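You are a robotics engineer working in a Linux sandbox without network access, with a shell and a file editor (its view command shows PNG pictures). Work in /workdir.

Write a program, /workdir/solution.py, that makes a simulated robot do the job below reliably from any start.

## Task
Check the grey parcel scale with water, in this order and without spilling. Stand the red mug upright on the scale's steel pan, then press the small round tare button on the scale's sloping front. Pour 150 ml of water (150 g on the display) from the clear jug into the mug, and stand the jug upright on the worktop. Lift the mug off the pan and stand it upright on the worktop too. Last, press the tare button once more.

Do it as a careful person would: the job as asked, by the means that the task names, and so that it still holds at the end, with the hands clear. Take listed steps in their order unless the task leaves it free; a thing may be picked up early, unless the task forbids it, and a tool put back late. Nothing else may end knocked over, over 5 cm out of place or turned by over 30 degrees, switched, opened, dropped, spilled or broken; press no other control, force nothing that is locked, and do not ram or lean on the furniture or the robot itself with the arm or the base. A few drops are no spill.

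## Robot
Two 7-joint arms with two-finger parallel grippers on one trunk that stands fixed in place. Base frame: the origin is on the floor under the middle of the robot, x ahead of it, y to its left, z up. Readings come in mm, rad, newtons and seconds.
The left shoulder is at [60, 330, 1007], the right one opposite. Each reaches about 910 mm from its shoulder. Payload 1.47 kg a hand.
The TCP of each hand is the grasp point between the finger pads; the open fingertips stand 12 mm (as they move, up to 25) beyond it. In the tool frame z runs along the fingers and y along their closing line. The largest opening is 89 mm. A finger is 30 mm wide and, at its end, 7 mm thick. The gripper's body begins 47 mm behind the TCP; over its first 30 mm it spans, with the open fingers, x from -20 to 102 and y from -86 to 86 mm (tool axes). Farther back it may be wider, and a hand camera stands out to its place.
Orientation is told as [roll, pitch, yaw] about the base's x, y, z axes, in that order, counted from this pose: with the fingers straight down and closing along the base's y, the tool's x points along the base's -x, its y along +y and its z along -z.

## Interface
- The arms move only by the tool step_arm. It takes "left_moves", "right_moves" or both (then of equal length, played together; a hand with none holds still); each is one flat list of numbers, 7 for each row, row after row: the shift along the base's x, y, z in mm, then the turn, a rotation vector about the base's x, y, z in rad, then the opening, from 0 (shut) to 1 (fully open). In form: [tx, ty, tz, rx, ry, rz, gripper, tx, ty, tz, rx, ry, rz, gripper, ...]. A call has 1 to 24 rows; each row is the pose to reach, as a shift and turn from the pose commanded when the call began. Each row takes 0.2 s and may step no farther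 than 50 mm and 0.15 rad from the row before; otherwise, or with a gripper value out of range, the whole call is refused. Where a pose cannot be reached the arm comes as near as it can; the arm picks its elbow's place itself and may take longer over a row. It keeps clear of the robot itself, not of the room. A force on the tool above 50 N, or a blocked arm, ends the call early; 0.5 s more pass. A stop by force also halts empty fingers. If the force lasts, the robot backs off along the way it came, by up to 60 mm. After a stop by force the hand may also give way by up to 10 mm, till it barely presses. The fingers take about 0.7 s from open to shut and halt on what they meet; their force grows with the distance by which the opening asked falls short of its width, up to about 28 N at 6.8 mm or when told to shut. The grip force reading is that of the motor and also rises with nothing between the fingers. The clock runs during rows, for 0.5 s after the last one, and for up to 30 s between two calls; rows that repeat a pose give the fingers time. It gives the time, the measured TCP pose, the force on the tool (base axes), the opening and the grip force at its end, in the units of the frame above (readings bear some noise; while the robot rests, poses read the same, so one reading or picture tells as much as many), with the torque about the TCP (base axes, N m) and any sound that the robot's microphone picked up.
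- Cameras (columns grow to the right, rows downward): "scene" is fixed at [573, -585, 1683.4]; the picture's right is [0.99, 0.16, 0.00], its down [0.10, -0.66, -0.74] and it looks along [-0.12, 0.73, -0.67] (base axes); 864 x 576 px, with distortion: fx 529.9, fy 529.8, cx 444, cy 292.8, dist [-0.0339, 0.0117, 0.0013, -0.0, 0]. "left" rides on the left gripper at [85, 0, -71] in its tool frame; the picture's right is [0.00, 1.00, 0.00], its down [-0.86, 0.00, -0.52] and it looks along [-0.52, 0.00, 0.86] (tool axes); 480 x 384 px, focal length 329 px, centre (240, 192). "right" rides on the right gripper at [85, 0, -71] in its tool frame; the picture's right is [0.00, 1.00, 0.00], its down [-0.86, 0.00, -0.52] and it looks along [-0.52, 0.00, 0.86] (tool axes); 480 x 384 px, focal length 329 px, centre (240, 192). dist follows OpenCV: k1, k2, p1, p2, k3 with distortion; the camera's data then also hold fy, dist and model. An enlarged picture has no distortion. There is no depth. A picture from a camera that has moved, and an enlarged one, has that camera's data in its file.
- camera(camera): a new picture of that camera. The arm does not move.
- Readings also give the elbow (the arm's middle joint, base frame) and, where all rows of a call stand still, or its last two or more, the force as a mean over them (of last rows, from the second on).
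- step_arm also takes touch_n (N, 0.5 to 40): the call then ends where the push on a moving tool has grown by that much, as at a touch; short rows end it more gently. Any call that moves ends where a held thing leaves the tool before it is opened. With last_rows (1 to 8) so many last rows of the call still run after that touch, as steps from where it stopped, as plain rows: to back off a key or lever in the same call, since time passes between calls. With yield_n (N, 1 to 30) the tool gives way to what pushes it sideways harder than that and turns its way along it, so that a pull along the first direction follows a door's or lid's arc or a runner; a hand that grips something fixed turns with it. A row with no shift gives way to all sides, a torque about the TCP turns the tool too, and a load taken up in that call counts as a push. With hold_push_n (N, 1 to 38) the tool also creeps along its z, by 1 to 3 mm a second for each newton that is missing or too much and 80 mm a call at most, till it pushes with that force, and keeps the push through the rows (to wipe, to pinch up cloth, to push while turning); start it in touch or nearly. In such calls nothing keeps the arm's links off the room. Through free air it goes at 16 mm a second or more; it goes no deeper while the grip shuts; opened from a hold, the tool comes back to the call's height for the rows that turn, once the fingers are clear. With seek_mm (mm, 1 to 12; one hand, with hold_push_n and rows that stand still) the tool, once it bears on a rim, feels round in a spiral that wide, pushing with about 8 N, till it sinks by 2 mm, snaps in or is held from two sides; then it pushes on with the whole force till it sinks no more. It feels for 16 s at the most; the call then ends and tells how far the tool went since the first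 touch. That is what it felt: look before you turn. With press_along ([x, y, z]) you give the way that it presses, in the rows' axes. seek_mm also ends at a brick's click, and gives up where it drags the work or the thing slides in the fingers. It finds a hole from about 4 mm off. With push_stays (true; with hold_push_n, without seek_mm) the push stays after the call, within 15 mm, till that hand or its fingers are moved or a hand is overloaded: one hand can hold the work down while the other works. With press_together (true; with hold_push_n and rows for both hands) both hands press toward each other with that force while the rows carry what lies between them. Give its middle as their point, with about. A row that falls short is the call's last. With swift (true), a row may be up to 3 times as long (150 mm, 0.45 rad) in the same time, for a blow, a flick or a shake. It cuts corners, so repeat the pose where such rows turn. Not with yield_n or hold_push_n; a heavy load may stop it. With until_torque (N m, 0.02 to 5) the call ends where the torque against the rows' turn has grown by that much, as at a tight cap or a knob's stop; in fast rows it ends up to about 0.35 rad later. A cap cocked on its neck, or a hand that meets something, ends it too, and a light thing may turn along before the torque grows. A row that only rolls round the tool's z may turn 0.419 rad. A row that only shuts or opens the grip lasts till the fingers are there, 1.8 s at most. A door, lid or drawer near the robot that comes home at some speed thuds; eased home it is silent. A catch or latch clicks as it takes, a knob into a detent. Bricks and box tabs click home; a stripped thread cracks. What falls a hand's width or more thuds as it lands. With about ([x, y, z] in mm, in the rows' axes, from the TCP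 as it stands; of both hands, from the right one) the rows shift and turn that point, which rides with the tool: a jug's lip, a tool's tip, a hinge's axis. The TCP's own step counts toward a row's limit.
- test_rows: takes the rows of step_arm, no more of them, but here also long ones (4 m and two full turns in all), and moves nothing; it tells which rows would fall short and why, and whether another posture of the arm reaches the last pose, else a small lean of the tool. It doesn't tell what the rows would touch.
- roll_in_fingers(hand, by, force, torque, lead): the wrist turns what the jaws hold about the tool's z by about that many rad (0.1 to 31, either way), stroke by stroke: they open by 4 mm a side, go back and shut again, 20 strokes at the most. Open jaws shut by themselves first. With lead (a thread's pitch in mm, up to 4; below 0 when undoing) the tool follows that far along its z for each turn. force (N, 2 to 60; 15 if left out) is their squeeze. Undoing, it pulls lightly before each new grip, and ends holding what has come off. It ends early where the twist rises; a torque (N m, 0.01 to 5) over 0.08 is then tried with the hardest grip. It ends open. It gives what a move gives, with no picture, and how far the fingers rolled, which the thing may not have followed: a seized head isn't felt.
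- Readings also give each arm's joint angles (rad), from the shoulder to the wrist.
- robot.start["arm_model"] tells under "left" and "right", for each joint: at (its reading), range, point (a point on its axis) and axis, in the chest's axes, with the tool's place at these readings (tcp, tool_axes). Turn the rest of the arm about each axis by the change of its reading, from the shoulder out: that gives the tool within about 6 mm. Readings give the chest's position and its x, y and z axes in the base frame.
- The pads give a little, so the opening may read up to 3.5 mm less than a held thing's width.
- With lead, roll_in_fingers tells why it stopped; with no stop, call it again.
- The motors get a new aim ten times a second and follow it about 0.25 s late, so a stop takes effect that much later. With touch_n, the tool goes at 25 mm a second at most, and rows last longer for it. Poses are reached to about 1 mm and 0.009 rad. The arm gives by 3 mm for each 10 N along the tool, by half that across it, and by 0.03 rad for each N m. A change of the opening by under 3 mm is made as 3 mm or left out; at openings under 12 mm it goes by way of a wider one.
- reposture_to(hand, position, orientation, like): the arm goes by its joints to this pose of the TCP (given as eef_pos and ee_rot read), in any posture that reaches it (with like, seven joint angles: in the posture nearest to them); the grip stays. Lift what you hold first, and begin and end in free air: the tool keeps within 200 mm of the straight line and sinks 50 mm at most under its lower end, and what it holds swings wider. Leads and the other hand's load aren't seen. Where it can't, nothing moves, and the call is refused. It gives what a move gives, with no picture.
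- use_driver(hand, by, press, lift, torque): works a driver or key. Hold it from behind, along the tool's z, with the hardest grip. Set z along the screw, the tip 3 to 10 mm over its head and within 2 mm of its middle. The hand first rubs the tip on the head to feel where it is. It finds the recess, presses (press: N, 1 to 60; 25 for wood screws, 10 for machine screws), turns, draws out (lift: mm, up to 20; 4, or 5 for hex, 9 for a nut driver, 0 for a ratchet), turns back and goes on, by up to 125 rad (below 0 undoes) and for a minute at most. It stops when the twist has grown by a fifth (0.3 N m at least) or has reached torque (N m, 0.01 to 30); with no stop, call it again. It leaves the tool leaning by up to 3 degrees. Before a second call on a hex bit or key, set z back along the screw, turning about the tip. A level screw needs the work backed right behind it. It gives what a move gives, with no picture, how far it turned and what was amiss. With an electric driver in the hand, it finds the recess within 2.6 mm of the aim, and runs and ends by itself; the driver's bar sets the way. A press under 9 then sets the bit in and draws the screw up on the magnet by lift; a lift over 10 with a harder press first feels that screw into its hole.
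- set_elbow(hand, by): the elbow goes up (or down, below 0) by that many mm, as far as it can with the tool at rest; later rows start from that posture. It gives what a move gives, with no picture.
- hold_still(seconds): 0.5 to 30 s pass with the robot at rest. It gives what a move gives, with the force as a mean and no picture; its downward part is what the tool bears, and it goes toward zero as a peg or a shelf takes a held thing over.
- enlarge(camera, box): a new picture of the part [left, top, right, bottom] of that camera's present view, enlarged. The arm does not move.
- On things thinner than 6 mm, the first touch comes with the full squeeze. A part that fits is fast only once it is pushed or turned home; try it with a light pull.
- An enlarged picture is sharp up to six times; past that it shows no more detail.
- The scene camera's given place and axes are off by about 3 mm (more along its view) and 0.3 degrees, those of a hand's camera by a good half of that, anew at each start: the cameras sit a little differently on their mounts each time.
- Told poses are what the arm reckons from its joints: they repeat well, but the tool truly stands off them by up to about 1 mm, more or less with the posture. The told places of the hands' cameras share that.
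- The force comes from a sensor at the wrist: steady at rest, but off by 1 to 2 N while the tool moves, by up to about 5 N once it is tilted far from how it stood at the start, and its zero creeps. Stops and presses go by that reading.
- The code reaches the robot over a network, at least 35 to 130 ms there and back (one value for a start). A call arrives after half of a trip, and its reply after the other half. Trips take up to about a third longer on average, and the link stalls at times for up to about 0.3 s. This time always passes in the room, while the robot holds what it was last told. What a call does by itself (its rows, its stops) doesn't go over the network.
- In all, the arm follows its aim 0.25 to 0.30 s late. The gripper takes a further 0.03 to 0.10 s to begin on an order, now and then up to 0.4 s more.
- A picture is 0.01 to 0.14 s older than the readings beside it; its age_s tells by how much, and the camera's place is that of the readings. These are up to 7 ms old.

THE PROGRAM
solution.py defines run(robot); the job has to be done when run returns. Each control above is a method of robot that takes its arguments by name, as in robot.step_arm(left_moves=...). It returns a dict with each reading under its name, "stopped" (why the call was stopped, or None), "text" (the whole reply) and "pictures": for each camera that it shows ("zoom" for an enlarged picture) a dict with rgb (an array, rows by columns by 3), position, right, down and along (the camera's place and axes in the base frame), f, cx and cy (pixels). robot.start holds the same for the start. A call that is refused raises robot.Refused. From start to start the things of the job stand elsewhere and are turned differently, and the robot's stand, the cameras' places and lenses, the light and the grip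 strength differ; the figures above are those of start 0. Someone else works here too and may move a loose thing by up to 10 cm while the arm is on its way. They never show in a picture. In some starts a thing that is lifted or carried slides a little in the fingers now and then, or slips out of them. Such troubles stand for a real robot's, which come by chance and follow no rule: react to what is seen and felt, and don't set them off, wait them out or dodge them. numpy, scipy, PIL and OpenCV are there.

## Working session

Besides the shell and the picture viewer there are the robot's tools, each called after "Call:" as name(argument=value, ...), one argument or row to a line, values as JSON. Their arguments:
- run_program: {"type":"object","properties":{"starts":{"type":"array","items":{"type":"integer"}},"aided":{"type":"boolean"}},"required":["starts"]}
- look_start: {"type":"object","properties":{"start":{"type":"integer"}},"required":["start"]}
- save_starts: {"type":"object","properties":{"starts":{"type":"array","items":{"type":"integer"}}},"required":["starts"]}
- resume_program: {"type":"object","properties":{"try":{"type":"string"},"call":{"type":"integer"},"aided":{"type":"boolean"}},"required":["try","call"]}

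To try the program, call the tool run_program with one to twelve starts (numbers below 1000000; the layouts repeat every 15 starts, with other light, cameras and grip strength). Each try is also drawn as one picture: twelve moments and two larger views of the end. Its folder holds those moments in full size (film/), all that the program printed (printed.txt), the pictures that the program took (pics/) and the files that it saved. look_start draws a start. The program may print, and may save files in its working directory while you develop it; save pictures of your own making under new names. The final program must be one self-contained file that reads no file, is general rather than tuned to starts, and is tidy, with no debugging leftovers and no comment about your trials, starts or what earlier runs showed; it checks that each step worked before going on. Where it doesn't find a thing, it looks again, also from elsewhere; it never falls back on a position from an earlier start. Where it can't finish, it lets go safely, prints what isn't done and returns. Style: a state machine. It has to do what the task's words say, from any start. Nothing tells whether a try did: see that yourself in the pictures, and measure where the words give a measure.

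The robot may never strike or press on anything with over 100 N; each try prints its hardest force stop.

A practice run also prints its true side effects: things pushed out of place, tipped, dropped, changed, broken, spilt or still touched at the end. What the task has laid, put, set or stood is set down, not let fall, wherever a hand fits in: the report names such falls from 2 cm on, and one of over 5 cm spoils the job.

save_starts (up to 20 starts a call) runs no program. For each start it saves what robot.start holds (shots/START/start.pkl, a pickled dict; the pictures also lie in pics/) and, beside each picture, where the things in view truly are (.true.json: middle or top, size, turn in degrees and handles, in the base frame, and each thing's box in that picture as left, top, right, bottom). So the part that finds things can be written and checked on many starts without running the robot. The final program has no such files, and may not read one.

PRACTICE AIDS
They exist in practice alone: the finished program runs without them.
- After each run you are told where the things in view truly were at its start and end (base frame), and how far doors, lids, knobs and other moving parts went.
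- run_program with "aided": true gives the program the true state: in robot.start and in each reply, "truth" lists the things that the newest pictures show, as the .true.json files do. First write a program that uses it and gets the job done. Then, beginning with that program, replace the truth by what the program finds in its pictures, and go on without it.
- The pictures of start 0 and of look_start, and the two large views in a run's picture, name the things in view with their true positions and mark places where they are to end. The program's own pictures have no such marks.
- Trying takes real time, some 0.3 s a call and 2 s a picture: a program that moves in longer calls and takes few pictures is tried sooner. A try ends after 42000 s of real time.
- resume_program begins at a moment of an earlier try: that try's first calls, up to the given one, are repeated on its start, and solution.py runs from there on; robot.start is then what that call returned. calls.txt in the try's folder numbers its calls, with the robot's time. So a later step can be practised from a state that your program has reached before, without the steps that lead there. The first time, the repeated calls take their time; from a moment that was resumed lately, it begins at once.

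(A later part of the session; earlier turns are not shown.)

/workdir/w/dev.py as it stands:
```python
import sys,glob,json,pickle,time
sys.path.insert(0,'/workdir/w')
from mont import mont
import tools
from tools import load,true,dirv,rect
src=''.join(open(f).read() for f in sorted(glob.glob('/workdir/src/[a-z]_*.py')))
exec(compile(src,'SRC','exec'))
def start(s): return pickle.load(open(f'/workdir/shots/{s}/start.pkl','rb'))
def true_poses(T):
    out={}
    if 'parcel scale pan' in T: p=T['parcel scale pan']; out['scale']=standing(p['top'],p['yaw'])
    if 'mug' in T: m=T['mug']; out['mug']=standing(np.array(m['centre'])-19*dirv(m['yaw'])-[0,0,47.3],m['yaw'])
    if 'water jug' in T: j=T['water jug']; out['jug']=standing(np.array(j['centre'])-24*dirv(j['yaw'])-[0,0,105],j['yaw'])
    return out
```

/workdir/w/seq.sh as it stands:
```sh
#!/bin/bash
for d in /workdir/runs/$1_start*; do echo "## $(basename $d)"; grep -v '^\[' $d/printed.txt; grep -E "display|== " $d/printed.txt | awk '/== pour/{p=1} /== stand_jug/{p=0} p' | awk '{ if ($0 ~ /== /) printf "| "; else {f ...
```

View /workdir/runs/029_start216/film.png

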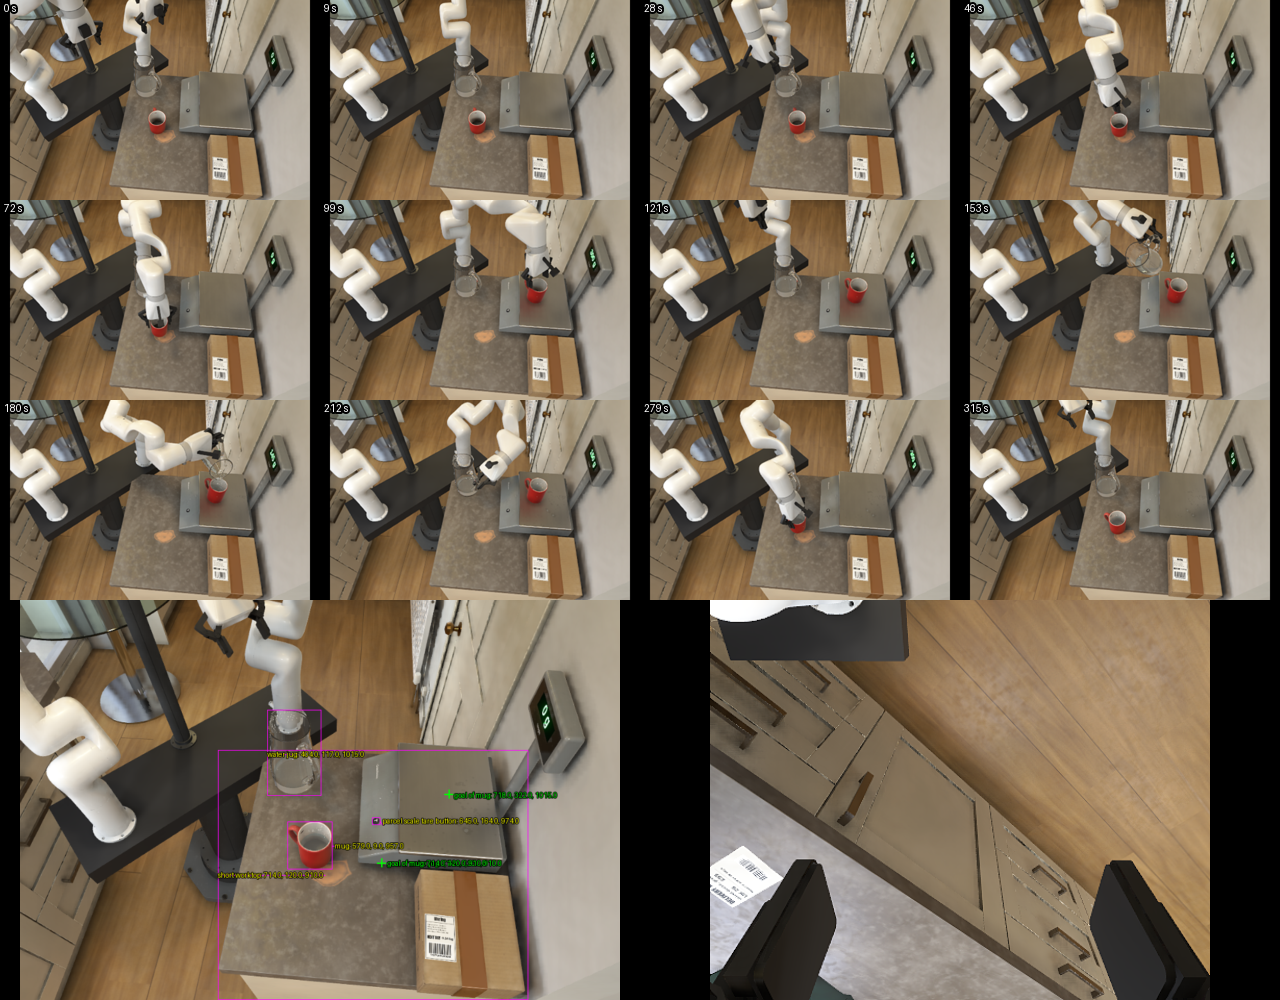

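Call:
run_program(
  starts=[218,219,221,222,223,224],
  aided=false,
)

```text
start 218: the program ran to its end; ended at 313 s after 227 calls; force stops 0; side effects: none; picture: runs/030_start218/film.png
truly, at the start (base frame, mm): mug middle [590.0, -65.0, 957.0], turned -154.0 degrees; parcel scale pan top [675.0, 293.0, 1015.0], turned -45.0 degrees; parcel scale tare button middle [602.0, 135.0, 974.0], slid to -0.0 (shut 0.0, open 2.0); water jug middle [399.0, -8.0, 1015.0], turned 112.0 degrees; short worktop top [714.0, 49.0, 910.0], turned 45.0 degrees
truly, at the end (base frame, mm): mug middle [588.0, -57.0, 957.0], turned 171.0 degrees; parcel scale pan top [675.0, 293.0, 1015.0], turned -45.0 degrees; parcel scale tare button middle [602.0, 135.0, 974.0], slid to -0.0 (shut 0.0, open 2.0); water jug middle [383.0, -19.0, 1015.0], turned 106.0 degrees; short worktop top [714.0, 49.0, 910.0], turned 45.0 degrees
truly, parts that move: parcel scale tare button slides from 0 (shut) to 2 (open) mm: -0 at the start, -0 to 0.9 on the way, -0 at the end
 83.90  Fz -10.2 M [ 92.1 465.1 -20. ]
[ 164.5|1461]   v60 display scene 145 tilt 83.90  Fz -10.2 M [ 92.1 465.1 -20. ]
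[ 164.5|1470]   v61 display scene 145 tilt 83.90  Fz -10.2 M [ 92.1 465.1 -20. ]
[ 164.5|1479]   v62 display scene 145 tilt 83.90  Fz -10.2 M [ 92.1 465.1 -20. ]
[ 164.5|1486]   v63 display scene 145 tilt 83.90  Fz -10.2 M [ 92.1 465.1 -20. ]
[ 164.5|1495]   v64 display scene 145 tilt 83.90  Fz -10.2 M [ 92.1 465.1 -20. ]
[ 164.5|1505]   v65 display scene 145 tilt 83.90  Fz -10.2 M [ 92.1 465.1 -20. ]
[ 166.9|1556]   v66 display scene 150 tilt 84.26  Fz -9.8 M [106.2 466.6 -30. ]
[ 170.6|1675] == pour
[ 170.6|1679]   v67 find_held_jug scene [ 499.3  434.7 1080.6] -227 tilt 58.6 in hand [ 5.7 -4.3 -5.9] bar [ -2.8 -18.   -9.5] 0.1s
[ 170.6|1681]   v68 display scene 150 tilt 58.59  Fz -10.0 M [82.8 23.2  0. ]
The display shows 150 g.
[ 170.6|1681] == stand_jug
[ 200.4|1765]    release F [-2.6 -1.7  4.8] unladen -0.1 z 912.9
[ 206.2|1779]   v69 find_jug scene None 0.2s
[ 216.4|1796]    look_from right cpu 1
[ 216.4|1797]   v70 find_jug right [390.  -42.4 911.1] -255 0.1s
[ 216.4|1797] == take_mug
[ 216.4|1799]   v71 find_mug scene [ 648.3  268.2 1011.9] -140 0.3s
[ 220.9|1856]   reposture left off by 0.06
[ 243.7|1861]    begin left cost 1.4 open 89 pitch 60 heading 0 q [ 0.8 -0.2 -0.6  1.8 -0.2  1.   0.1] cpu 18
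[ 244.8|1864]   v72 find_mug left [ 649.1  266.  1014.9] -140 0.2s
[ 244.8|1865]   v73 find_jug scene None 0.2s
[ 248.1|1872]   v74 find_mug left [ 648.4  266.8 1013.8] -140 0.2s
[ 251.2|1878]   v75 find_mug left [ 648.3  267.  1014.4] -140 0.3s
[ 256.0|1888]    pick_up weight 4.6 width 78.0 cpu 1
[ 256.0|1888] == stand_mug
[ 277.9|1936]    release F [-0.8 -1.2  2.6] unladen -0.0 z 904.8
[ 285.2|1950]   v76 find_mug left [605.3 -60.3 910.9] -189 0.2s
[ 285.2|1950] == tare
[ 285.2|1951]    refresh_scale [ 676.4  293.  1013.7] -44.6 lean 0.4 worktop 908.8 scene_error [10.5 10.4 -9.6] cpu 0
[ 292.5|1962]    begin left cost 0.4 open 0 pitch 59 heading 0 q [ 1.3  0.2 -0.7  1.6 -0.4  1.3  2. ] cpu 1
[ 292.5|1962]   v77 find_button left [602.6 134.5 973.4] 0.0s
[ 296.5|1977]   stop: stopped in row 13 (left hand): touch
[ 296.5|1977]    heard: click
[ 302.8|1985]   v78 display scene 0 
[ 302.8|1985] == clear
[ 307.9|1993]   v79 find_jug scene None 0.2s
[ 312.1|1999]    look_from right cpu 0
[ 312.1|2000]   v80 find_jug right [388.9 -42.4 912.2] -254 0.2s
[ 312.1|2001]   v81 find_mug right [603.8 -59.9 910. ] -185 0.3s
The scale is checked.

start 219: the program ran to its end; ended at 308 s after 230 calls; force stops 0; side effects: none; picture: runs/030_start219/film.png
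truly, at the start (base frame, mm): mug middle [335.0, -79.0, 957.0], turned -153.0 degrees; parcel scale pan top [685.0, 91.0, 1015.0], turned -90.0 degrees; parcel scale tare button middle [521.0, 31.0, 974.0], slid to -0.0 (shut 0.0, open 2.0); water jug middle [314.0, 101.0, 1015.0], turned 22.0 degrees; short worktop top [540.0, -120.0, 910.0], turned 0.0 degrees
truly, at the end (base frame, mm): mug middle [297.0, -100.0, 957.0], turned 156.0 degrees; parcel scale pan top [685.0, 91.0, 1015.0], turned -90.0 degrees; parcel scale tare button middle [521.0, 31.0, 974.0], slid to -0.0 (shut 0.0, open 2.0); water jug middle [317.0, 100.0, 1015.0], turned 25.0 degrees; short worktop top [540.0, -120.0, 910.0], turned 0.0 degrees
truly, parts that move: parcel scale tare button slides from 0 (shut) to 2 (open) mm: -0 at the start, -0 to 1.7 on the way, -0 at the end
65 display right 145 tilt 83.94  Fz -10.3 M [-33.5 405.7 -50. ]
[ 171.5|1476]   v66 display right 145 tilt 83.94  Fz -10.3 M [-33.5 405.7 -50. ]
[ 171.5|1484]   v67 display right 145 tilt 83.94  Fz -10.3 M [-33.5 405.7 -50. ]
[ 171.5|1490]   v68 display right 145 tilt 83.94  Fz -10.3 M [-33.5 405.7 -50. ]
[ 171.5|1497]   v69 display right 145 tilt 83.94  Fz -10.3 M [-33.5 405.7 -50. ]
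[ 171.5|1505]   v70 display right 145 tilt 83.94  Fz -10.3 M [-33.5 405.7 -50. ]
[ 171.5|1514]   v71 display right 145 tilt 83.94  Fz -10.3 M [-33.5 405.7 -50. ]
[ 171.5|1522]   v72 display right 145 tilt 83.94  Fz -10.3 M [-33.5 405.7 -50. ]
[ 171.5|1530]   v73 display right 150 tilt 83.94  Fz -10.3 M [-33.5 405.7 -50. ]
[ 176.9|1635] == pour
[ 176.9|1637]   v74 find_held_jug right None 0.1s
[ 176.9|1640]   v75 find_held_jug scene [ 566.5  308.6 1083.4] -249 tilt 60.1 in hand [-3.8 -5.8  2.2] bar [ 0.5 -3.5 -0.9] 0.1s
[ 176.9|1642]   v76 display right 150 tilt 60.08  Fz -10.4 M [-77.4 -54.  -40. ]
The display shows 150 g.
[ 176.9|1642] == stand_jug
[ 213.1|1752]    release F [2.9 1.1 0.2] unladen 0.2 z 914.6
[ 220.0|1766]   v77 find_jug scene [299.1  87.4 911.2] 26 0.2s
[ 220.0|1766] == take_mug
[ 220.0|1767]   v78 find_mug scene [ 646.4   95.8 1011.7] -210 0.3s
[ 238.9|1809]    begin left cost 2.7 open 89 pitch 60 heading 0 q [ 2.1 -0.5 -1.4  1.6 -0.7  1.1  0.4] cpu 13
[ 240.0|1812]   v79 find_mug left [ 647.    93.9 1012.5] -212 0.2s
[ 240.0|1813]   v80 find_jug scene [300.1  84.3 913.7] 24 0.1s
[ 243.3|1819]   v81 find_mug left [ 646.8   94.3 1012.8] -212 0.3s
[ 246.4|1827]   v82 find_mug scene [ 646.4   98.5 1009.5] -240 2.0s
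[ 253.2|1840]    pick_up weight 4.7 width 79.3 cpu 3
[ 253.2|1840] == stand_mug
[ 275.7|1893]    release F [-0.3  1.1  3.3] unladen -0.0 z 905.4
[ 282.2|1905]   v83 find_mug left [ 313.5 -107.1  909.3] -203 0.2s
[ 282.2|1905] == tare
[ 282.2|1907]    refresh_scale [ 687.3   88.6 1014.8] -89.9 lean 1.0 worktop 909.4 scene_error [-3.8  4.3 -5.2] cpu 0
[ 288.9|1919]    begin left cost 1.8 open 0 pitch 73 heading 0 q [ 2.4 -0.5 -1.3  1.8 -0.8  1.4 -0.9] cpu 1
[ 288.9|1919]   v84 find_button left [522.4  31.  972.9] 0.0s
[ 292.9|1933]   stop: stopped in row 12 (left hand): touch
[ 292.9|1933]    heard: click
[ 303.6|1948]    look_from left cpu 1
[ 303.6|1949]   v85 display left 0 
[ 303.6|1949] == clear
[ 307.9|1958]   v86 find_jug scene [297.9  84.6 914.1] 28 0.1s
[ 307.9|1960]   v87 find_mug scene [ 313.  -110.7  909.8] -203 0.4s
The scale is checked.

start 221: the program ran to its end; ended at 400 s after 270 calls; force stops 0; side effects: none; picture: runs/030_start221/film.png
truly, at the start (base frame, mm): mug middle [398.0, -80.0, 957.0], turned 0.0 degrees; parcel scale pan top [715.0, 108.0, 1015.0], turned -90.0 degrees; parcel scale tare button middle [551.0, 48.0, 974.0], slid to -0.0 (shut 0.0, open 2.0); water jug middle [333.0, 139.0, 1015.0], turned -148.0 degrees; short worktop top [590.0, -70.0, 910.0], turned 0.0 degrees
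truly, at the end (base frame, mm): mug middle [398.0, -83.0, 957.0], turned -1.0 degrees; parcel scale pan top [715.0, 108.0, 1015.0], turned -90.0 degrees; parcel scale tare button middle [551.0, 48.0, 974.0], slid to -0.0 (shut 0.0, open 2.0); water jug middle [328.0, 138.0, 1015.0], turned -146.0 degrees; short worktop top [590.0, -70.0, 910.0], turned 0.0 degrees
truly, parts that move: parcel scale tare button slides from 0 (shut) to 2 (open) mm: -0 at the start, -0 to 1.5 on the way, -0 at the end
.5|1601]   v78 display right 145 tilt 58.28  Fz -9.8 M [-169.7   53.8  630. ]
[ 224.6|1645]   v79 display right 145 tilt 78.30  Fz -10.0 M [-167.4  370.   710. ]
[ 225.4|1675]   v80 display right 150 tilt 78.80  Fz -9.8 M [-175.6  364.3  630. ]
[ 228.9|1741] == pour
[ 228.9|1743]   v81 display right 150 tilt 58.12  Fz -9.5 M [-189.3   64.7  670. ]
The display shows 150 g.
[ 228.9|1743] == stand_jug
[ 260.6|1825]    release F [-7.7 -4.2  3.9] unladen -0.9 z 911.5
[ 268.1|1840]   v82 find_jug scene None 0.1s
[ 268.1|1845]   reposture left off by 0.14
[ 275.2|1853]    look_from left cpu 1
[ 275.2|1854]   v83 find_jug left None 0.2s
[ 280.4|1863]    look_from left cpu 0
[ 280.4|1864]   v84 find_jug left [347.6 151.7 910. ] -146 0.1s
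[ 280.4|1864] == take_mug
[ 280.4|1865]   v85 find_mug left [ 679.6  115.8 1012.4] -4 0.2s
[ 300.5|1911]    begin left cost 1.6 open 89 pitch 60 heading 0 q [ 0.1  0.1  0.2  1.6 -0.   1.   0. ] cpu 16
[ 301.6|1914]   v86 find_mug left [ 677.1  114.4 1013.2] -12 0.2s
[ 301.6|1915]   v87 find_jug scene None 0.2s
[ 304.8|1921]   v88 find_mug left [ 676.9  114.8 1013.8] -12 0.2s
[ 307.8|1929]   v89 find_mug scene [ 677.8  119.  1008.9] -16 2.1s
[ 314.3|1941]    pick_up weight 4.6 width 78.8 cpu 3
[ 314.3|1941] == stand_mug
[ 334.8|1986]    release F [-0.1 -0.4  0.2] unladen -0.1 z 907.2
[ 340.3|1996]   v90 find_mug left [379.6 -82.8 909.9] -0 0.2s
[ 340.3|1996] == tare
[ 340.3|1997]    refresh_scale [ 716.7  105.7 1013.4] -90.1 lean 0.9 worktop 909.2 scene_error [  4.6  12.2 -10.8] cpu 0
[ 345.9|2005]    begin left cost 1.6 open 0 pitch 67 heading 0 q [ 0.2  0.1  0.5  1.7 -0.4  1.3  2. ] cpu 1
[ 345.9|2005]   v91 find_button left [551.9  47.2 972.8] 0.0s
[ 349.8|2015]   stop: stopped in row 12 (left hand): touch
[ 349.8|2015]    heard: click
[ 360.4|2029]    look_from left cpu 1
[ 360.4|2030]   v92 display left 0 
[ 360.4|2030] == clear
[ 368.0|2041]   v93 find_jug scene None 0.2s
[ 373.6|2049]    look_from left cpu 0
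[ 373.6|2050]   v94 find_jug left None 0.1s
[ 381.5|2063]    look_from right cpu 1
[ 381.5|2063]   v95 find_jug right None 0.1s
[ 388.4|2073]    look_from left cpu 1
[ 388.4|2074]   v96 find_jug left None 0.1s
[ 388.4|2076]   v97 find_jug scene None 0.7s
[ 391.8|2080]    look_from left cpu 0
[ 391.8|2081]   v98 find_jug left None 0.5s
[ 398.9|2091]    look_from right cpu 1
[ 398.9|2092]   v99 find_jug right [348.9 150.4 914.1] -144 0.6s
[ 398.9|2094]   v100 find_mug scene [378.1 -87.6 910.1] -4 0.3s
The scale is checked.

start 222: the program ran to its end; ended at 305 s after 202 calls; force stops 0; side effects: none; picture: runs/030_start222/film.png
truly, at the start (base frame, mm): mug middle [609.0, -90.0, 957.0], turned 109.0 degrees; parcel scale pan top [730.0, 239.0, 1015.0], turned -45.0 degrees; parcel scale tare button middle [657.0, 81.0, 974.0], slid to -0.0 (shut 0.0, open 2.0); water jug middle [412.0, 97.0, 1015.0], turned -132.0 degrees; short worktop top [714.0, 49.0, 910.0], turned 45.0 degrees
truly, at the end (base frame, mm): mug middle [604.0, -98.0, 957.0], turned 136.0 degrees; parcel scale pan top [730.0, 239.0, 1015.0], turned -45.0 degrees; parcel scale tare button middle [657.0, 81.0, 974.0], slid to -0.0 (shut 0.0, open 2.0); water jug middle [408.0, 97.0, 1015.0], turned -125.0 degrees; short worktop top [714.0, 49.0, 910.0], turned 45.0 degrees
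truly, parts that move: parcel scale tare button slides from 0 (shut) to 2 (open) mm: -0 at the start, -0 to 1.1 on the way, -0 at the end
35 tilt 76.65  Fz -10.6 M [-170.4  527.6  180. ]
[ 166.4|1249]   v43 display right 135 tilt 76.65  Fz -10.6 M [-170.4  527.6  180. ]
[ 168.4|1377]   v44 display right 145 tilt 76.65  Fz -10.4 M [-179.4  523.4  140. ]
[ 168.4|1387]   v45 display right 145 tilt 76.65  Fz -10.4 M [-179.4  523.4  140. ]
[ 168.4|1396]   v46 display right 145 tilt 76.65  Fz -10.4 M [-179.4  523.4  140. ]
[ 168.4|1405]   v47 display right 145 tilt 76.65  Fz -10.4 M [-179.4  523.4  140. ]
[ 168.4|1415]   v48 display right 145 tilt 76.65  Fz -10.4 M [-179.4  523.4  140. ]
[ 168.4|1425]   v49 display right 145 tilt 76.65  Fz -10.4 M [-179.4  523.4  140. ]
[ 169.9|1485]   v50 display right 150 tilt 77.06  Fz -10.4 M [-179.4  523.4  160. ]
[ 173.3|1638] == pour
[ 173.3|1642]   v51 display right 150 tilt 58.08  Fz -10.4 M [-157.4  147.   160. ]
The display shows 150 g.
[ 173.3|1642] == stand_jug
[ 202.8|1734]    release F [-3.1  0.3  0.9] unladen -0.2 z 924.3
[ 210.8|1774]   v52 find_jug scene None 0.1s
[ 210.8|1775]   v53 find_jug left None 0.2s
[ 217.8|1788]    look_from left cpu 0
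[ 217.8|1789]   v54 find_jug left [422.  116.4 910.4] -126 0.2s
[ 217.8|1789] == take_mug
[ 220.8|1794]    look_from left cpu 0
[ 220.8|1797]   v55 find_mug left [ 694.   216.9 1013.1] -220 2.1s
[ 240.2|1842]    begin left cost 1.3 open 89 pitch 60 heading 0 q [ 0.2  0.  -0.   1.6 -0.   1.  -0. ] cpu 15
[ 241.3|1845]   v56 find_mug left [ 694.9  216.7 1013.2] -220 0.2s
[ 241.3|1847]   v57 find_jug scene [426.4 113.5 915.7] -124 0.2s
[ 244.7|1854]   v58 find_mug left [ 694.5  216.8 1013.9] -220 0.4s
[ 248.0|1861]   v59 find_mug scene [ 685.   221.3 1009.4] -220 0.3s
[ 252.9|1871]    pick_up weight 4.4 width 78.1 cpu 1
[ 252.9|1871] == stand_mug
[ 274.3|1917]    release F [0.7 0.1 1.8] unladen -0.3 z 910.7
[ 280.9|1933]   v60 find_mug left [ 617.3 -110.7  912.1] -224 0.2s
[ 280.9|1933] == tare
[ 280.9|1935]    refresh_scale [ 732.3  237.6 1014. ] -45.5 lean 1.2 worktop 912.7 scene_error [0.4 3.  7.4] cpu 0
[ 285.6|1942]    begin left cost 0.3 open 0 pitch 58 heading 0 q [ 0.7  0.5 -0.   1.2 -0.5  1.4  1. ] cpu 1
[ 285.6|1943]   v61 find_button left [657.1  81.6 972.2] 0.0s
[ 289.6|1955]   stop: stopped in row 11 (left hand): touch
[ 289.6|1955]    heard: click
[ 299.5|1969]    look_from left cpu 0
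[ 299.5|1970]   v62 display left 0 
[ 299.5|1970] == clear
[ 304.2|1977]   v63 find_jug scene [430.2 114.  912.8] -124 0.2s
[ 304.2|1979]   v64 find_mug scene [ 619.  -108.3  909.3] -224 0.3s
The scale is checked.

start 223: the program ran to its end; ended at 328 s after 232 calls; force stops 0; side effects: none; picture: runs/030_start223/film.png
truly, at the start (base frame, mm): mug middle [585.0, -65.0, 957.0], turned 45.0 degrees; parcel scale pan top [677.0, 292.0, 1015.0], turned -45.0 degrees; parcel scale tare button middle [604.0, 134.0, 974.0], slid to -0.0 (shut 0.0, open 2.0); water jug middle [446.0, 39.0, 1015.0], turned 111.0 degrees; short worktop top [679.0, 85.0, 910.0], turned 45.0 degrees; parcel scale middle [663.0, 278.0, 1120.0], turned -45.0 degrees
truly, at the end (base frame, mm): mug middle [564.0, -127.0, 957.0], turned -65.0 degrees; parcel scale pan top [677.0, 292.0, 1015.0], turned -45.0 degrees; parcel scale tare button middle [604.0, 134.0, 974.0], slid to -0.0 (shut 0.0, open 2.0); water jug middle [445.0, 39.0, 1015.0], turned 110.0 degrees; short worktop top [679.0, 85.0, 910.0], turned 45.0 degrees
truly, parts that move: parcel scale tare button slides from 0 (shut) to 2 (open) mm: -0 at the start, -0 to 1.8 on the way, -0 at the end
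.84  Fz -10.9 M [ -5.8 395.6  80. ]
[ 157.3|1302]   v61 display right 150 tilt 80.84  Fz -10.9 M [ -5.8 395.6  80. ]
[ 162.9|1463] == pour
[ 162.9|1466]   v62 find_held_jug scene [ 441.1  351.2 1083.7] -204 tilt 57.0 in hand [-3.1 -1.3 -0.4] bar [ -0.1  -4.3 -12.6] 0.1s
[ 162.9|1467]   v63 display right 150 tilt 57.01  Fz -11.1 M [-74.4 -29.4  50. ]
The display shows 150 g.
[ 162.9|1467] == stand_jug
[ 196.3|1565]    release F [-1.8  2.2  0.4] unladen 0.5 z 914.2
[ 204.3|1587]   v64 find_jug scene None 0.2s
[ 208.5|1597]    look_from left cpu 0
[ 208.5|1598]   v65 find_jug left [454.2  17.4 908. ] -250 0.1s
[ 208.5|1598] == take_mug
[ 208.5|1602]   v66 find_mug scene [ 641.3  263.7 1017. ] 12 2.2s
[ 227.0|1652]    begin left cost 4.2 open 89 pitch 72 heading 0 q [ 0.2  0.1 -0.1  1.4  0.   1.3 -0. ] cpu 13
[ 228.1|1656]   v67 find_mug left [ 645.2  264.5 1017.3] 16 0.2s
[ 228.1|1658]   v68 find_jug scene None 0.2s
[ 231.5|1665]   v69 find_mug left [ 645.6  264.5 1016.6] 16 0.2s
[ 234.7|1675]   v70 find_mug scene [ 640.6  264.  1015.5] 12 2.2s
[ 241.6|1692]    pick_up weight 4.4 width 78.4 cpu 3
[ 241.6|1692] == stand_mug
[ 263.6|1745]    release F [-1.6  0.8  2.2] unladen 0.4 z 908.0
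[ 270.7|1758]   v71 find_mug left [ 558.2 -110.1  913.5] -64 0.1s
[ 270.7|1758] == tare
[ 270.7|1760]    refresh_scale [ 676.7  293.9 1016.1] -44.8 lean 1.4 worktop 912.0 scene_error [-0.4  6.8  0.9] cpu 0
[ 275.5|1768]    begin left cost 2.9 open 0 pitch 84 heading 0 q [ 0.4  0.4  0.   1.2 -0.1  1.5 -0.9] cpu 1
[ 275.5|1769]   v72 find_button left [604.9 134.8 973.6] 0.0s
[ 279.5|1782]   stop: stopped in row 12 (left hand): touch
[ 279.5|1782]    heard: click
[ 290.2|1798]    look_from left cpu 0
[ 290.2|1799]   v73 display left 0 
[ 290.2|1799] == clear
[ 293.8|1806]   v74 find_jug scene None 0.2s
[ 298.7|1814]    look_from left cpu 0
[ 298.7|1815]   v75 find_jug left None 0.1s
[ 298.7|1819]   reposture left off by 0.02
[ 302.6|1822]    look_from left cpu 0
[ 302.6|1823]   v76 find_jug left None 0.1s
[ 307.9|1833]    look_from left cpu 0
[ 307.9|1834]   v77 find_jug left None 0.1s
[ 307.9|1836]   v78 find_jug scene None 0.7s
[ 312.0|1843]    look_from left cpu 0
[ 312.0|1844]   v79 find_jug left None 0.5s
[ 319.4|1857]    look_from right cpu 1
[ 319.4|1858]   v80 find_jug right None 0.5s
[ 327.1|1871]    look_from left cpu 1
[ 327.1|1873]   v81 find_jug left [455.1  19.2 914.6] -247 0.5s
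[ 327.1|1875]   v82 find_mug scene [ 559.9 -110.2  912.4] -64 0.3s
The scale is checked.

start 224: the program ran to its end; ended at 299 s after 206 calls; force stops 0; side effects: none; picture: runs/030_start224/film.png
truly, at the start (base frame, mm): mug middle [620.0, -80.0, 957.0], turned 67.0 degrees; parcel scale pan top [694.0, 275.0, 1015.0], turned -45.0 degrees; parcel scale tare button middle [620.0, 117.0, 974.0], slid to -0.0 (shut 0.0, open 2.0); water jug middle [484.0, 35.0, 1015.0], turned 140.0 degrees; short worktop top [679.0, 85.0, 910.0], turned 45.0 degrees
truly, at the end (base frame, mm): mug middle [623.0, -83.0, 957.0], turned 76.0 degrees; parcel scale pan top [694.0, 275.0, 1015.0], turned -45.0 degrees; parcel scale tare button middle [620.0, 117.0, 974.0], slid to -0.0 (shut 0.0, open 2.0); water jug middle [482.0, 35.0, 1015.0], turned 139.0 degrees; short worktop top [679.0, 85.0, 910.0], turned 45.0 degrees
truly, parts that move: parcel scale tare button slides from 0 (shut) to 2 (open) mm: -0 at the start, -0 to 1.8 on the way, -0 at the end
140 tilt 83.37  Fz -9.2 M [173.9 463.6 -40. ]
[ 151.1|1328]   v49 display right 140 tilt 83.37  Fz -9.2 M [173.9 463.6 -40. ]
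[ 151.1|1340]   v50 display right 145 tilt 83.37  Fz -9.2 M [173.9 463.6 -40. ]
[ 151.1|1353]   v51 display right 145 tilt 83.37  Fz -9.2 M [173.9 463.6 -40. ]
[ 151.1|1367]   v52 display right 145 tilt 83.37  Fz -9.2 M [173.9 463.6 -40. ]
[ 151.1|1380]   v53 display right 145 tilt 83.37  Fz -9.2 M [173.9 463.6 -40. ]
[ 151.1|1392]   v54 display right 145 tilt 83.37  Fz -9.2 M [173.9 463.6 -40. ]
[ 151.1|1404]   v55 display right 145 tilt 83.37  Fz -9.2 M [173.9 463.6 -40. ]
[ 151.1|1416]   v56 display right 145 tilt 83.37  Fz -9.2 M [173.9 463.6 -40. ]
[ 151.1|1429]   v57 display right 150 tilt 83.37  Fz -9.2 M [173.9 463.6 -40. ]
[ 157.0|1552] == pour
[ 157.0|1556]   v58 find_held_jug scene [ 463.5  328.7 1085.1] -201 tilt 58.6 in hand [-0.8 -4.8  1.6] bar [-0.9  4.2  1.5] 0.1s
[ 157.0|1558]   v59 display right 150 tilt 58.57  Fz -9.0 M [163.   25.1 -80. ]
The display shows 150 g.
[ 157.0|1558] == stand_jug
[ 190.0|1662]    release F [ 1.9 -1.8  3.7] unladen -0.6 z 913.3
[ 197.3|1679]   v60 find_jug scene [504.5  14.7 911.8] -222 0.2s
[ 197.3|1679] == take_mug
[ 197.3|1682]   v61 find_mug scene [ 666.5  247.6 1012.4] 64 0.3s
[ 228.6|1762]    begin left cost 4.4 open 36 pitch 60 heading 0 q [ 0.2 -0.1 -0.   1.7 -0.   1.   0.1] cpu 26
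[ 229.8|1765]   v62 find_mug left [ 667.6  247.6 1014.4] 64 0.4s
[ 229.8|1767]   v63 find_jug scene [503.5  15.5 910.6] -222 0.2s
[ 233.4|1773]   v64 find_mug left [ 667.6  247.9 1013.7] 68 0.3s
[ 236.8|1782]   v65 find_mug scene [ 666.3  248.7 1011. ] 64 1.9s
[ 243.4|1799]    pick_up weight 4.8 width 12.5 cpu 3
[ 243.4|1799] == stand_mug
[ 264.5|1843]    release F [ 0.1 -1.3  1.4] unladen 0.2 z 906.1
[ 271.6|1855]   v66 find_mug left [ 618.6 -101.5  910.9] 76 0.4s
[ 271.6|1855] == tare
[ 271.6|1857]    refresh_scale [ 694.1  277.6 1012.2] -45.0 lean 1.0 worktop 910.1 scene_error [-1.9  2.8 12.7] cpu 0
[ 278.4|1866]    begin left cost 4.7 open 0 pitch 85 heading 0 q [ 0.4  0.4  0.1  1.2 -0.1  1.6  0.2] cpu 1
[ 278.4|1867]   v67 find_button left [619.4 116.9 969.5] 0.0s
[ 282.5|1878]   stop: stopped in row 11 (left hand): touch
[ 282.5|1878]    heard: click
[ 294.5|1894]    look_from left cpu 0
[ 294.5|1896]   v68 display left 0 
[ 294.5|1896] == clear
[ 298.2|1901]   v69 find_jug scene [503.2  17.  910.7] -223 0.2s
[ 298.2|1903]   v70 find_mug scene [ 621.3 -100.2  908.4] 76 0.3s
The scale is checked.
```

```bash
cd /workdir; w/seq.sh 030; for s in 221 223; do echo "#### $s"; grep -vE "display" runs/030_start$s/printed.txt | cut -c1-165 | awk '/== stand_jug/{exit} {print}'; done
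```

```text
## 030_start218
taking the mug: the left arm stopped: stopped in row 7 (left hand): the force on the tool changed by as much as was asked; the commanded pose now lies on the row's line, as far along as the tool got
The display shows 150 g.
The scale is checked.
| 0 0 0 0 0 0 10 25 40 65 75 100 110 125 135 135 135 145 145 145 145 145 145 145 145 145 145 145 145 145 150 | 150 150 
## 030_start219
The display shows 150 g.
The scale is checked.
| 0 0 0 0 0 0 0 15 30 50 65 90 105 125 125 130 130 130 130 130 130 135 135 135 135 140 140 140 140 140 145 145 145 145 145 145 145 145 145 145 150 | 150 150 
## 030_start221
finding the mug, the jug and the scale: the jug isn't found
The display shows 150 g.
The scale is checked.
| 0 0 0 0 10 20 45 60 75 90 110 125 125 130 130 130 130 130 130 135 135 135 135 140 140 140 145 145 145 145 145 145 145 145 145 145 145 145 145 145 150 | 145 145 150 | 150 150 
## 030_start222
taking the jug: the jug has been moved
The display shows 150 g.
The scale is checked.
| 0 0 0 15 30 45 65 100 115 125 135 135 135 135 145 145 145 145 145 145 150 | 150 150 
## 030_start223
The display shows 150 g.
The scale is checked.
| 0 0 0 0 10 35 45 75 90 105 120 135 135 135 135 135 140 140 140 140 140 145 145 145 145 145 145 145 150 | 150 150 
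## 030_start224
The display shows 150 g.
The scale is checked.
| 0 0 0 0 0 10 25 45 60 85 100 120 130 130 140 140 140 140 140 145 145 145 145 145 145 145 150 | 150 150 
#### 221
[   0.0|   0] == survey
[   7.5|  10]   v1 find_mug scene [381.8 -69.5 895.5] 0 0.5s
[   7.5|  12]   v2 find_mug scene [382.6 -72.8 898.7] 0 0.2s
[   7.5|  14]   v3 find_scale scene [ 720.9  121.8 1000.5] -89 0.7s
[  12.6|  19]    look_from right cpu 0
[  12.6|  20]   v4 find_mug right [381.1 -80.7 909.5] 0 0.3s
[  12.6|  22]   v5 find_mug scene [385.4 -82.6 907.6] 0 0.3s
[  12.6|  23]    refresh_scale [ 715.6  114.8 1008.7] -89.4 lean 0.9 worktop 909.5 scene_error [ 4.9 -4.1  0. ] cpu 0
[  12.6|  25]   v6 find_jug scene None 0.7s
[  21.6|  33]    look_from left cpu 1
[  21.6|  35]   v7 find_jug left None 0.5s
[  30.8|  45]    look_from left cpu 1
[  30.8|  46]   v8 find_jug left None 0.6s
[  35.8|  51]    look_from left cpu 0
[  35.8|  53]   v9 find_jug left None 0.6s
[  40.4|  57]    look_from left cpu 0
[  40.4|  58]   v10 find_jug left None 0.5s
[  47.7|  66]    look_from right cpu 1
[  47.7|  67]   v11 find_jug right None 0.5s
finding the mug, the jug and the scale: the jug isn't found
[  47.7|  67] == survey
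[  51.4|  73]   v12 find_mug scene [376.9 -65.3 895.4] 0 0.8s
[  51.4|  75]   v13 find_mug scene [377.7 -68.9 898.9] 0 0.2s
[  51.4|  76]   v14 find_scale scene [ 716.4  122.5 1002.4] -90 0.6s
[  56.6|  80]    look_from right cpu 0
[  56.6|  81]   v15 find_mug right [381.1 -80.6 909.2] 0 0.3s
[  56.6|  82]   v16 find_mug scene [380.3 -78.1 907.2] 0 0.3s
[  56.6|  84]    refresh_scale [ 716.6  115.3 1008.8] -89.9 lean 0.7 worktop 909.2 scene_error [ 4.8 -3.8  0. ] cpu 0
[  56.6|  85]   v17 find_jug scene None 0.7s
[  64.8|  93]    look_from left cpu 1
[  64.8|  94]   v18 find_jug left [353.3 152.4 907.7] -148 0.5s
[  67.3|  97]    look_from left cpu 0
[  67.3|  97]   v19 find_jug left [352.8 152.  909.2] -146 0.1s
[  67.3|  97] == take_mug
[  67.3|  98]   v20 find_mug left [380.5 -79.4 908.8] 0 0.2s
[  75.5| 110]    begin left cost 1.2 open 89 pitch 60 heading 0 q [ 1.  -0.2  0.2  2.1 -0.5  1.   1.2] cpu 5
[  76.6| 112]   v21 find_mug left [379.9 -80.6 909.9] 0 0.2s
[  76.6| 113]   v22 find_jug scene [353.7 154.1 907.1] -151 0.1s
[  79.8| 116]   v23 find_mug left [379.9 -80.7 909.5] 0 0.2s
[  82.8| 121]   v24 find_mug scene [378.9 -78.4 907.1] 0 0.2s
[  87.5| 128]    pick_up weight 2.8 width 78.8 cpu 1
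[  87.5| 128] == stand_mug
[ 105.9| 166]    release F [-0.5 -0.8  2.9] unladen 0.2 z 1012.6
[ 112.2| 176]   v25 find_mug left [ 676.9  114.5 1012.3] -12 0.2s
[ 112.2| 176] == tare
[ 112.2| 177]    refresh_scale [ 715.8  109.7 1011.3] -89.9 lean 0.8 worktop 909.2 scene_error [ 5.4 -1.6 -2.5] cpu 0
[ 118.4| 188]    begin left cost 1.7 open 0 pitch 66 heading 0 q [ 0.8  0.  -0.   1.7 -0.4  1.2 -1.2] cpu 1
[ 118.4| 188]   v26 find_button left [553.7  49.1 971.5] 0.0s
[ 122.2| 201]   stop: stopped in row 11 (left hand): touch
[ 122.2| 201]    heard: click
[ 132.3| 214]    look_from left cpu 0
[ 132.3| 214] == take_jug
[ 132.3| 215]   v28 find_mug scene [ 675.9  123.3 1009.3] -16 0.3s
[ 135.5| 220]    look_from left cpu 0
[ 135.5| 221]   v29 find_jug left [353.  151.4 910.8] -148 0.1s
[ 137.4| 227]   reposture left off by 0.00
[ 139.3| 232]   reposture left off by 1.82
[ 143.0| 233] REFUSED reposture_to it found no way there; nothing moved
[ 146.2| 239]   reposture left off by 0.51
[ 147.7| 243]   reposture left off by 0.11
[ 149.8| 243]    begin left cost 5.7 open 44 pitch 14 heading -124 q [ 0.5 -1.5 -0.6  3.  -2.6 -0.7  1.9] cpu 1
[ 150.9| 246]   v30 find_jug scene [353.2 148.6 909. ] -152 0.1s
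[ 150.9| 247]   v31 find_mug scene [ 676.6  124.1 1009.7] -16 0.2s
[ 154.1| 254]   v32 find_jug scene [353.4 144.3 911.6] -150 0.1s
[ 157.0| 260]   v33 find_jug scene [351.7 155.  908.8] -153 0.1s
[ 164.5| 277]    pick_up weight 11.8 width 18.7 cpu 1
[ 164.5| 277] == aim
[ 170.0| 292]   v34 find_mug scene [ 677.1  118.6 1013. ] -16 0.3s
[ 172.8| 299]    look_from None cpu 0
[ 172.8| 300]    look_from None cpu 0
[ 177.7| 314]    look_from None cpu 0
[ 177.7| 314]    look_from None cpu 0
[ 181.1| 323]    look_from None cpu 1
[ 185.9| 334]    look_from right cpu 1
[ 185.9| 335]   v35 find_held_jug right [ 302.5  121.  1078.9] -145 tilt 27.6 in hand [-0.  -7.4  3.5] bar [-0.   6.   3.3] 0.1s
[ 201.9| 374]    look_from right cpu 1
[ 204.2| 403] == pour
[ 222.5|1599] == pour
[ 228.9|1741] == pour
#### 223
[   0.0|   0] == survey
[   7.5|  11]   v1 find_mug scene [575.  -70.1 912.4] 44 0.5s
[   7.5|  13]   v2 find_mug scene [571.7 -70.3 908.1] 44 0.2s
[   7.5|  15]   v3 find_scale scene [ 673.6  301.8 1011.5] -44 0.6s
[  13.1|  20]    look_from right cpu 0
[  13.1|  25]   v4 find_mug right [569.6 -74.4 912. ] 40 2.3s
[  13.1|  29]   v5 find_mug scene [573.7 -70.1 910.7] 44 0.3s
[  13.1|  30]    refresh_scale [ 671.8  296.5 1015.4] -44.8 lean 0.7 worktop 912.0 scene_error [5.  4.3 0. ] cpu 0
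[  13.1|  32]   v6 find_jug scene None 0.7s
[  24.6|  40]    look_from left cpu 1
[  24.6|  42]   v7 find_jug left None 0.5s
[  32.5|  53]   reposture left off by 0.03
[  36.7|  56]    look_from left cpu 1
[  36.7|  57]   v8 find_jug left [455.2  17.5 908.6] -250 0.4s
[  39.4|  60]    look_from left cpu 0
[  39.4|  61]   v9 find_jug left [455.4  16.8 907.9] -250 0.1s
[  39.4|  61] == take_mug
[  39.4|  62]   v10 find_mug scene [568.7 -74.5 910.7] 44 0.3s
[  45.5|  70]    begin left cost 3.7 open 36 pitch 60 heading 0 q [ 0.7  0.6  0.4  1.  -0.7  1.5  1.5] cpu 2
[  46.9|  72]   v11 find_mug left [574.6 -77.1 910.7] 48 0.2s
[  46.9|  73]   v12 find_jug scene [447.4  19.5 909.3] -250 0.2s
[  50.3|  77]   v13 find_mug left [574.6 -77.1 912.2] 44 0.2s
[  53.3|  82]   v14 find_mug scene [568.7 -73.8 910.1] 44 0.3s
[  57.9|  90]    pick_up weight 3.2 width 11.6 cpu 1
[  57.9|  90] == stand_mug
[  76.5| 122]    release F [0.7 0.2 2. ] unladen -0.0 z 1015.3
[  83.1| 134]   v15 find_mug left [ 645.9  264.2 1015.8] 16 0.2s
[  83.1| 134] == tare
[  83.1| 135]    refresh_scale [ 675.2  293.1 1017.2] -44.5 lean 1.4 worktop 912.0 scene_error [ 0.5  7.4 -0.2] cpu 0
[  87.1| 142]    begin left cost 2.8 open 0 pitch 73 heading 0 q [ 0.2  0.2  0.4  1.5 -0.4  1.4  0.4] cpu 0
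[  87.1| 143]   v16 find_button left [604.7 134.2 976.1] 0.0s
[  91.2| 157]   stop: stopped in row 13 (left hand): touch
[  91.2| 157]    heard: click
[ 102.4| 172]    look_from left cpu 0
[ 102.4| 173] == take_jug
[ 102.4| 175]   v18 find_mug left [ 641.7  263.1 1017. ] 16 2.0s
[ 107.6| 183]    look_from left cpu 0
[ 107.6| 184]   v19 find_jug left [455.7  16.5 907.7] -248 0.1s
[ 112.6| 192]    begin left cost 0.9 open 44 pitch 14 heading 158 q [ 0.5 -0.5  0.8  2.5 -1.   1.3  2.1] cpu 1
[ 113.7| 195]   v20 find_jug scene None 0.1s
[ 113.7| 196]   v21 find_jug left [455.7  16.5 912. ] -248 0.0s
[ 113.7| 197]   v22 find_mug scene [ 643.4  264.2 1015.7] 16 0.2s
[ 117.3| 203]   v23 find_jug scene None 0.1s
[ 120.3| 209]   v24 find_jug scene None 0.1s
[ 128.7| 225]    pick_up weight 11.8 width 16.8 cpu 1
[ 128.7| 225] == aim
[ 133.3| 239]   v25 find_mug scene [ 640.2  263.9 1014.9] 16 0.2s
[ 136.3| 248]   v26 find_held_jug scene [ 446.3  345.1 1105.4] -202 tilt 51.0 in hand [-1.8 -3.3  0.9] bar [ 1.9  1.2 -4.5] 0.1s
[ 141.1| 261]    look_from right cpu 1
[ 144.2| 281] == pour
[ 144.2| 282]   v28 find_held_jug scene [ 436.6  340.7 1094.8] -200 tilt 60.0 in hand [-0.6 -2.4  0.4] bar [ 1.4  1.4 -5.5] 0.1s
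[ 148.4| 456]   v32 find_held_jug scene [ 430.5  353.3 1140. ] -203 tilt 76.1 in hand [-2.4 -3.7  0.5] bar [ 1.1 -1.4 -5.6] 0.1s
[ 150.7| 630]   v35 find_held_jug scene [ 429.9  347.9 1150.2] -201 tilt 78.6 in hand [-0.8 -3.4  0.9] bar [ 0.   1.2 -6.7] 0.1s
[ 152.8| 801]   v38 find_held_jug scene [ 434.1  347.2 1161.9] -202 tilt 80.9 in hand [-1.4 -4.   0.2] bar [ 2.3 -0.4 -2.3] 0.1s
[ 155.0| 970]   v41 find_held_jug scene [ 430.3  345.  1159.9] -201 tilt 81.1 in hand [-0.3 -3.2  2.1] bar [-0.3  4.1 -7.5] 0.1s
[ 162.9|1463] == pour
[ 162.9|1466]   v62 find_held_jug scene [ 441.1  351.2 1083.7] -204 tilt 57.0 in hand [-3.1 -1.3 -0.4] bar [ -0.1  -4.3 -12.6] 0.1s
```

```bash
cd /workdir; cat w/show.py; cat w/data.py; cat w/t_fj.py
```

```text
exec(open('/workdir/w/data.py').read())
ims=[]
for a in sys.argv[1:]:
    r,n=a.split(':')
    for k in n.split(','):
        f=glob.glob(f'/workdir/runs/{r}/v{int(k):03d}_*.pkl')[0]; d=sample(f); v=d['views'][0]
        im=v.rgb[:,:,::-1].copy(); im=fit(im,330); ims.append(label(im,d['tag']+' '+v.camera))
        print(d['tag'],{k:(t.get('centre'),t.get('tilt'),t.get('yaw'),t.get('handles')) for k,t in d.get('fresh',{}).items() if k in('mug',)})
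mont(ims,'w/a.png',3)
exec(open('/workdir/w/dev.py').read())
np.set_printoptions(precision=1,suppress=True,linewidth=220)
def unpack(d):
    v=View.__new__(View); v.__dict__.update(d); v.rgb=cv2.imdecode(d['rgb'],1); v.layers={}; return v
def sample(f):
    d=pickle.load(open(f,'rb')); d['views']=[unpack(v) for v in d['views']]; d['tag']=f.split('/')[-2].replace('_start','s')+'/'+f.split('/')[-1][1:4]; return d
def files(name,runs='0[1-9]*'): return sorted(glob.glob(f'/workdir/runs/{runs}/v???_{name}.pkl'))
def draw(v,P,col=(0,255,0),im=None,k=1):
    im=cv2.resize(v.rgb[:,:,::-1],None,fx=k,fy=k,interpolation=cv2.INTER_CUBIC) if im is None else im
    for u in v.project(np.reshape(P,(-1,3))):
        if np.all(np.abs(u)<5000): cv2.circle(im,tuple(int(round(a)) for a in (u*k-.5)*16),14,col,-1,cv2.LINE_AA,4)
    return im
def fit(im,h=256):
    return cv2.resize(im,(int(im.shape[1]*h/im.shape[0]),h),interpolation=cv2.INTER_AREA)
def label(im,t): cv2.putText(im,t,(3,12),0,.42,(0,0,0),3); cv2.putText(im,t,(3,12),0,.42,(0,255,255)); return im
_ME={}
def calibrate(d):
    if d.get('corrected'): return d
    s=int(d['tag'].split('s')[1].split('/')[0])
    for v in d['views']:
        if v.camera in HANDS:
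            if (s,v.camera) not in _ME: _ME[s,v.camera]=mount_error(start(s)['pictures'][v.camera])
            v.place=v.place@inv(CAMERA_MOUNT)@shift(-_ME[s,v.camera])@CAMERA_MOUNT
    return d
def layout(s):
    d=json.load(open(f'/workdir/shots/{s}/pics/000_scene.true.json')); d=d if isinstance(d,list) else d['things']
    d={t['name']:t for t in d}; P=true_poses(d); P['button']=np.array(d['parcel scale tare button']['handles'][0]) if 'parcel scale tare button' in d else None
    if s%15==4 and 'scale' in P: P['scale']=P['scale']@turn(Y,-2.85)
    return P
def start_of(d): return int(d['tag'].split('s')[1].split('/')[0])
exec(open('/workdir/w/data.py').read())
_bf=best_fit; LAST=[None]
def best_fit(*a,**k): LAST[0]=_bf(*a,**k); return LAST[0]
rng=np.random.default_rng(1); out=[]
for f in files('find_jug'):
    d=calibrate(sample(f)); v=d['views'][0]; T=d['truth']; fr=d['fresh'].get('water jug')
    if fr is None or fr.get('tilt',0)>3: continue
    g=standing(T[:3,3]+[*rng.uniform(-70,70,2),rng.uniform(-3,3)],rng.uniform(0,360))
    t=time.time(); r=find_jug(v,g); t=time.time()-t; r=LAST[0] if r is not None else None
    if r is None: print(d['tag'],v.camera,'None'); continue
    sp=agreement([v],jug_spout,r.pose,r.pose[None],2.5)
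    e=r.pose[:3,3]-T[:3,3]; out.append((v.camera=='scene',*e,wrap(heading_of(r.pose)-heading_of(T))))
    if np.linalg.norm(e)>(12 if v.camera=='scene' else 5) or abs(out[-1][-1])>3 or r.score<.6 or sp[0][0]<.6: print(d['tag'],v.camera,e,'%.1f'%out[-1][-1],'score %.2f share %.2f spout %.2f %.2f  %.2fs'%(r.score,r.share,sp[0][0],sp[1],t))
out=np.array(out)
for k in (0,1): o=out[out[:,0]==k][:,1:]; print(len(o),'median',np.median(o,0),'abs 90%',np.percentile(np.abs(o),90,0))
```

```bash
cd /workdir; timeout 100 python3 w/show.py 030_start221:7,8,9,10,11,18,83,84,94,95,96,99 > /dev/null; cp w/a.png w/b.png; timeout 100 python3 w/show.py 030_start223:7,8,65,75,76,77,79,80,81 >/dev/null; grep -vE "display" runs/030_start218/printed.txt | cut -c1-150 | awk '/== take_mug/{p=1} /== tare/{exit} p'; grep -vE "display" runs/030_start222/printed.txt | cut -c1-150 | awk '/== take_jug/{p=1} /== stand_jug/{exit} p'
```

```text
[  18.3|  32] == take_mug
[  18.3|  34]   v8 find_mug right [605.6 -57.6 909.6] -180 2.0s
[  33.1|  55]    begin left cost 1.7 open 89 pitch 72 heading 0 q [ 0.5  0.3  0.1  1.4  0.1  1.1 -0.3] cpu 5
[  34.2|  57]   v9 find_mug left [606.1 -57.6 909.9] -156 0.2s
[  34.2|  58]   v10 find_jug scene [408.  -30.6 909.7] -247 0.1s
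[  37.5|  62]   v11 find_mug left [606.4 -57.9 910.6] -156 0.4s
[  37.5|  65]   stop: stopped in row 7 (left hand): touch
taking the mug: the left arm stopped: stopped in row 7 (left hand): the force on the tool changed by as much as was asked; the commanded pose now lies
[  42.5|  68] == take_mug
[  42.5|  68]   v12 find_mug left [607.  -58.4 909.9] -156 0.2s
[  49.5|  81]    begin left cost 1.7 open 89 pitch 72 heading 0 q [ 0.6  0.3  0.   1.4 -0.1  1.1  0.3] cpu 5
[  50.6|  83]   v13 find_mug left [607.1 -58.6 910. ] -152 0.2s
[  50.6|  84]   v14 find_jug scene [406.6 -29.5 910.1] -249 0.1s
[  53.9|  88]   v15 find_mug left [608.1 -58.2 912.8] -152 0.3s
[  57.0|  92]   v16 find_mug left [607.8 -57.8 909.6] -152 0.3s
[  61.8|  99]    pick_up weight 2.9 width 78.4 cpu 1
[  61.8|  99] == stand_mug
[  78.6| 132]    release F [-1.2  0.5  2.7] unladen 0.1 z 1015.4
[  85.0| 145]   v17 find_mug left [ 648.1  266.6 1013.5] -138 0.2s
[  90.2| 157] == take_jug
[  90.2| 158]   v16 find_mug left [ 694.   216.6 1014.3] -220 0.2s
[  93.4| 163]    look_from left cpu 0
[  93.4| 164]   v17 find_jug left [426.6 115.  910.3] -134 0.1s
[  95.6| 171]   reposture left off by 0.09
[  97.5| 174]   reposture left off by 0.03
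[  99.1| 176]   reposture left off by 0.13
[ 100.7| 176]    begin left cost 4.2 open 44 pitch 14 heading -115 q [ 0.7 -1.2 -0.3  3.  -2.3 -0.1  2. ] cpu 1
[ 101.9| 179]   v18 find_jug scene [436.3 108.9 916.2] -134 0.1s
[ 101.9| 180]   v19 find_mug scene [ 684.9  221.8 1010.4] -220 0.3s
taking the jug: the jug has been moved
[ 101.9| 180] == take_jug
[ 101.9| 182]   v20 find_mug scene [ 689.3  220.7 1010.6] -220 0.3s
[ 101.9| 186]   reposture left off by 0.01
[ 108.6| 193]    look_from left cpu 0
[ 108.6| 193]   v21 find_jug left [427.4 115.1 911. ] -134 0.1s
[ 114.7| 203]    begin left cost 4.1 open 44 pitch 14 heading -115 q [ 0.7 -1.2 -0.3  3.  -2.2 -0.1  1.9] cpu 1
[ 115.8| 206]   v22 find_jug scene None 0.1s
[ 115.8| 207]   v23 find_jug left [427.4 115.1 912.7] -134 0.0s
[ 115.8| 208]   v24 find_mug scene [ 689.   221.  1010.4] -220 0.3s
[ 119.3| 214]   v25 find_jug scene [432.3 112.7 911.5] -132 0.1s
[ 122.3| 220]   v26 find_jug scene [427.9 115.2 913.1] -131 0.1s
[ 130.7| 239]    pick_up weight 12.5 width 20.2 cpu 1
[ 130.7| 239] == aim
[ 134.7| 249]   v27 find_mug scene [ 684.3  222.9 1011.5] -220 0.3s
[ 137.8| 257]    look_from None cpu 0
[ 137.8| 257]    look_from None cpu 0
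[ 142.1| 270]   v28 find_held_jug scene [ 488.9   75.  1084. ] -128 tilt 26.2 in hand [-2.8  0.6 -0.9] bar [ 2.3  3.5 -4.5] 0.1s
[ 151.4| 294]    look_from right cpu 1
[ 154.7| 343] == pour
[ 173.3|1638] == pour
```

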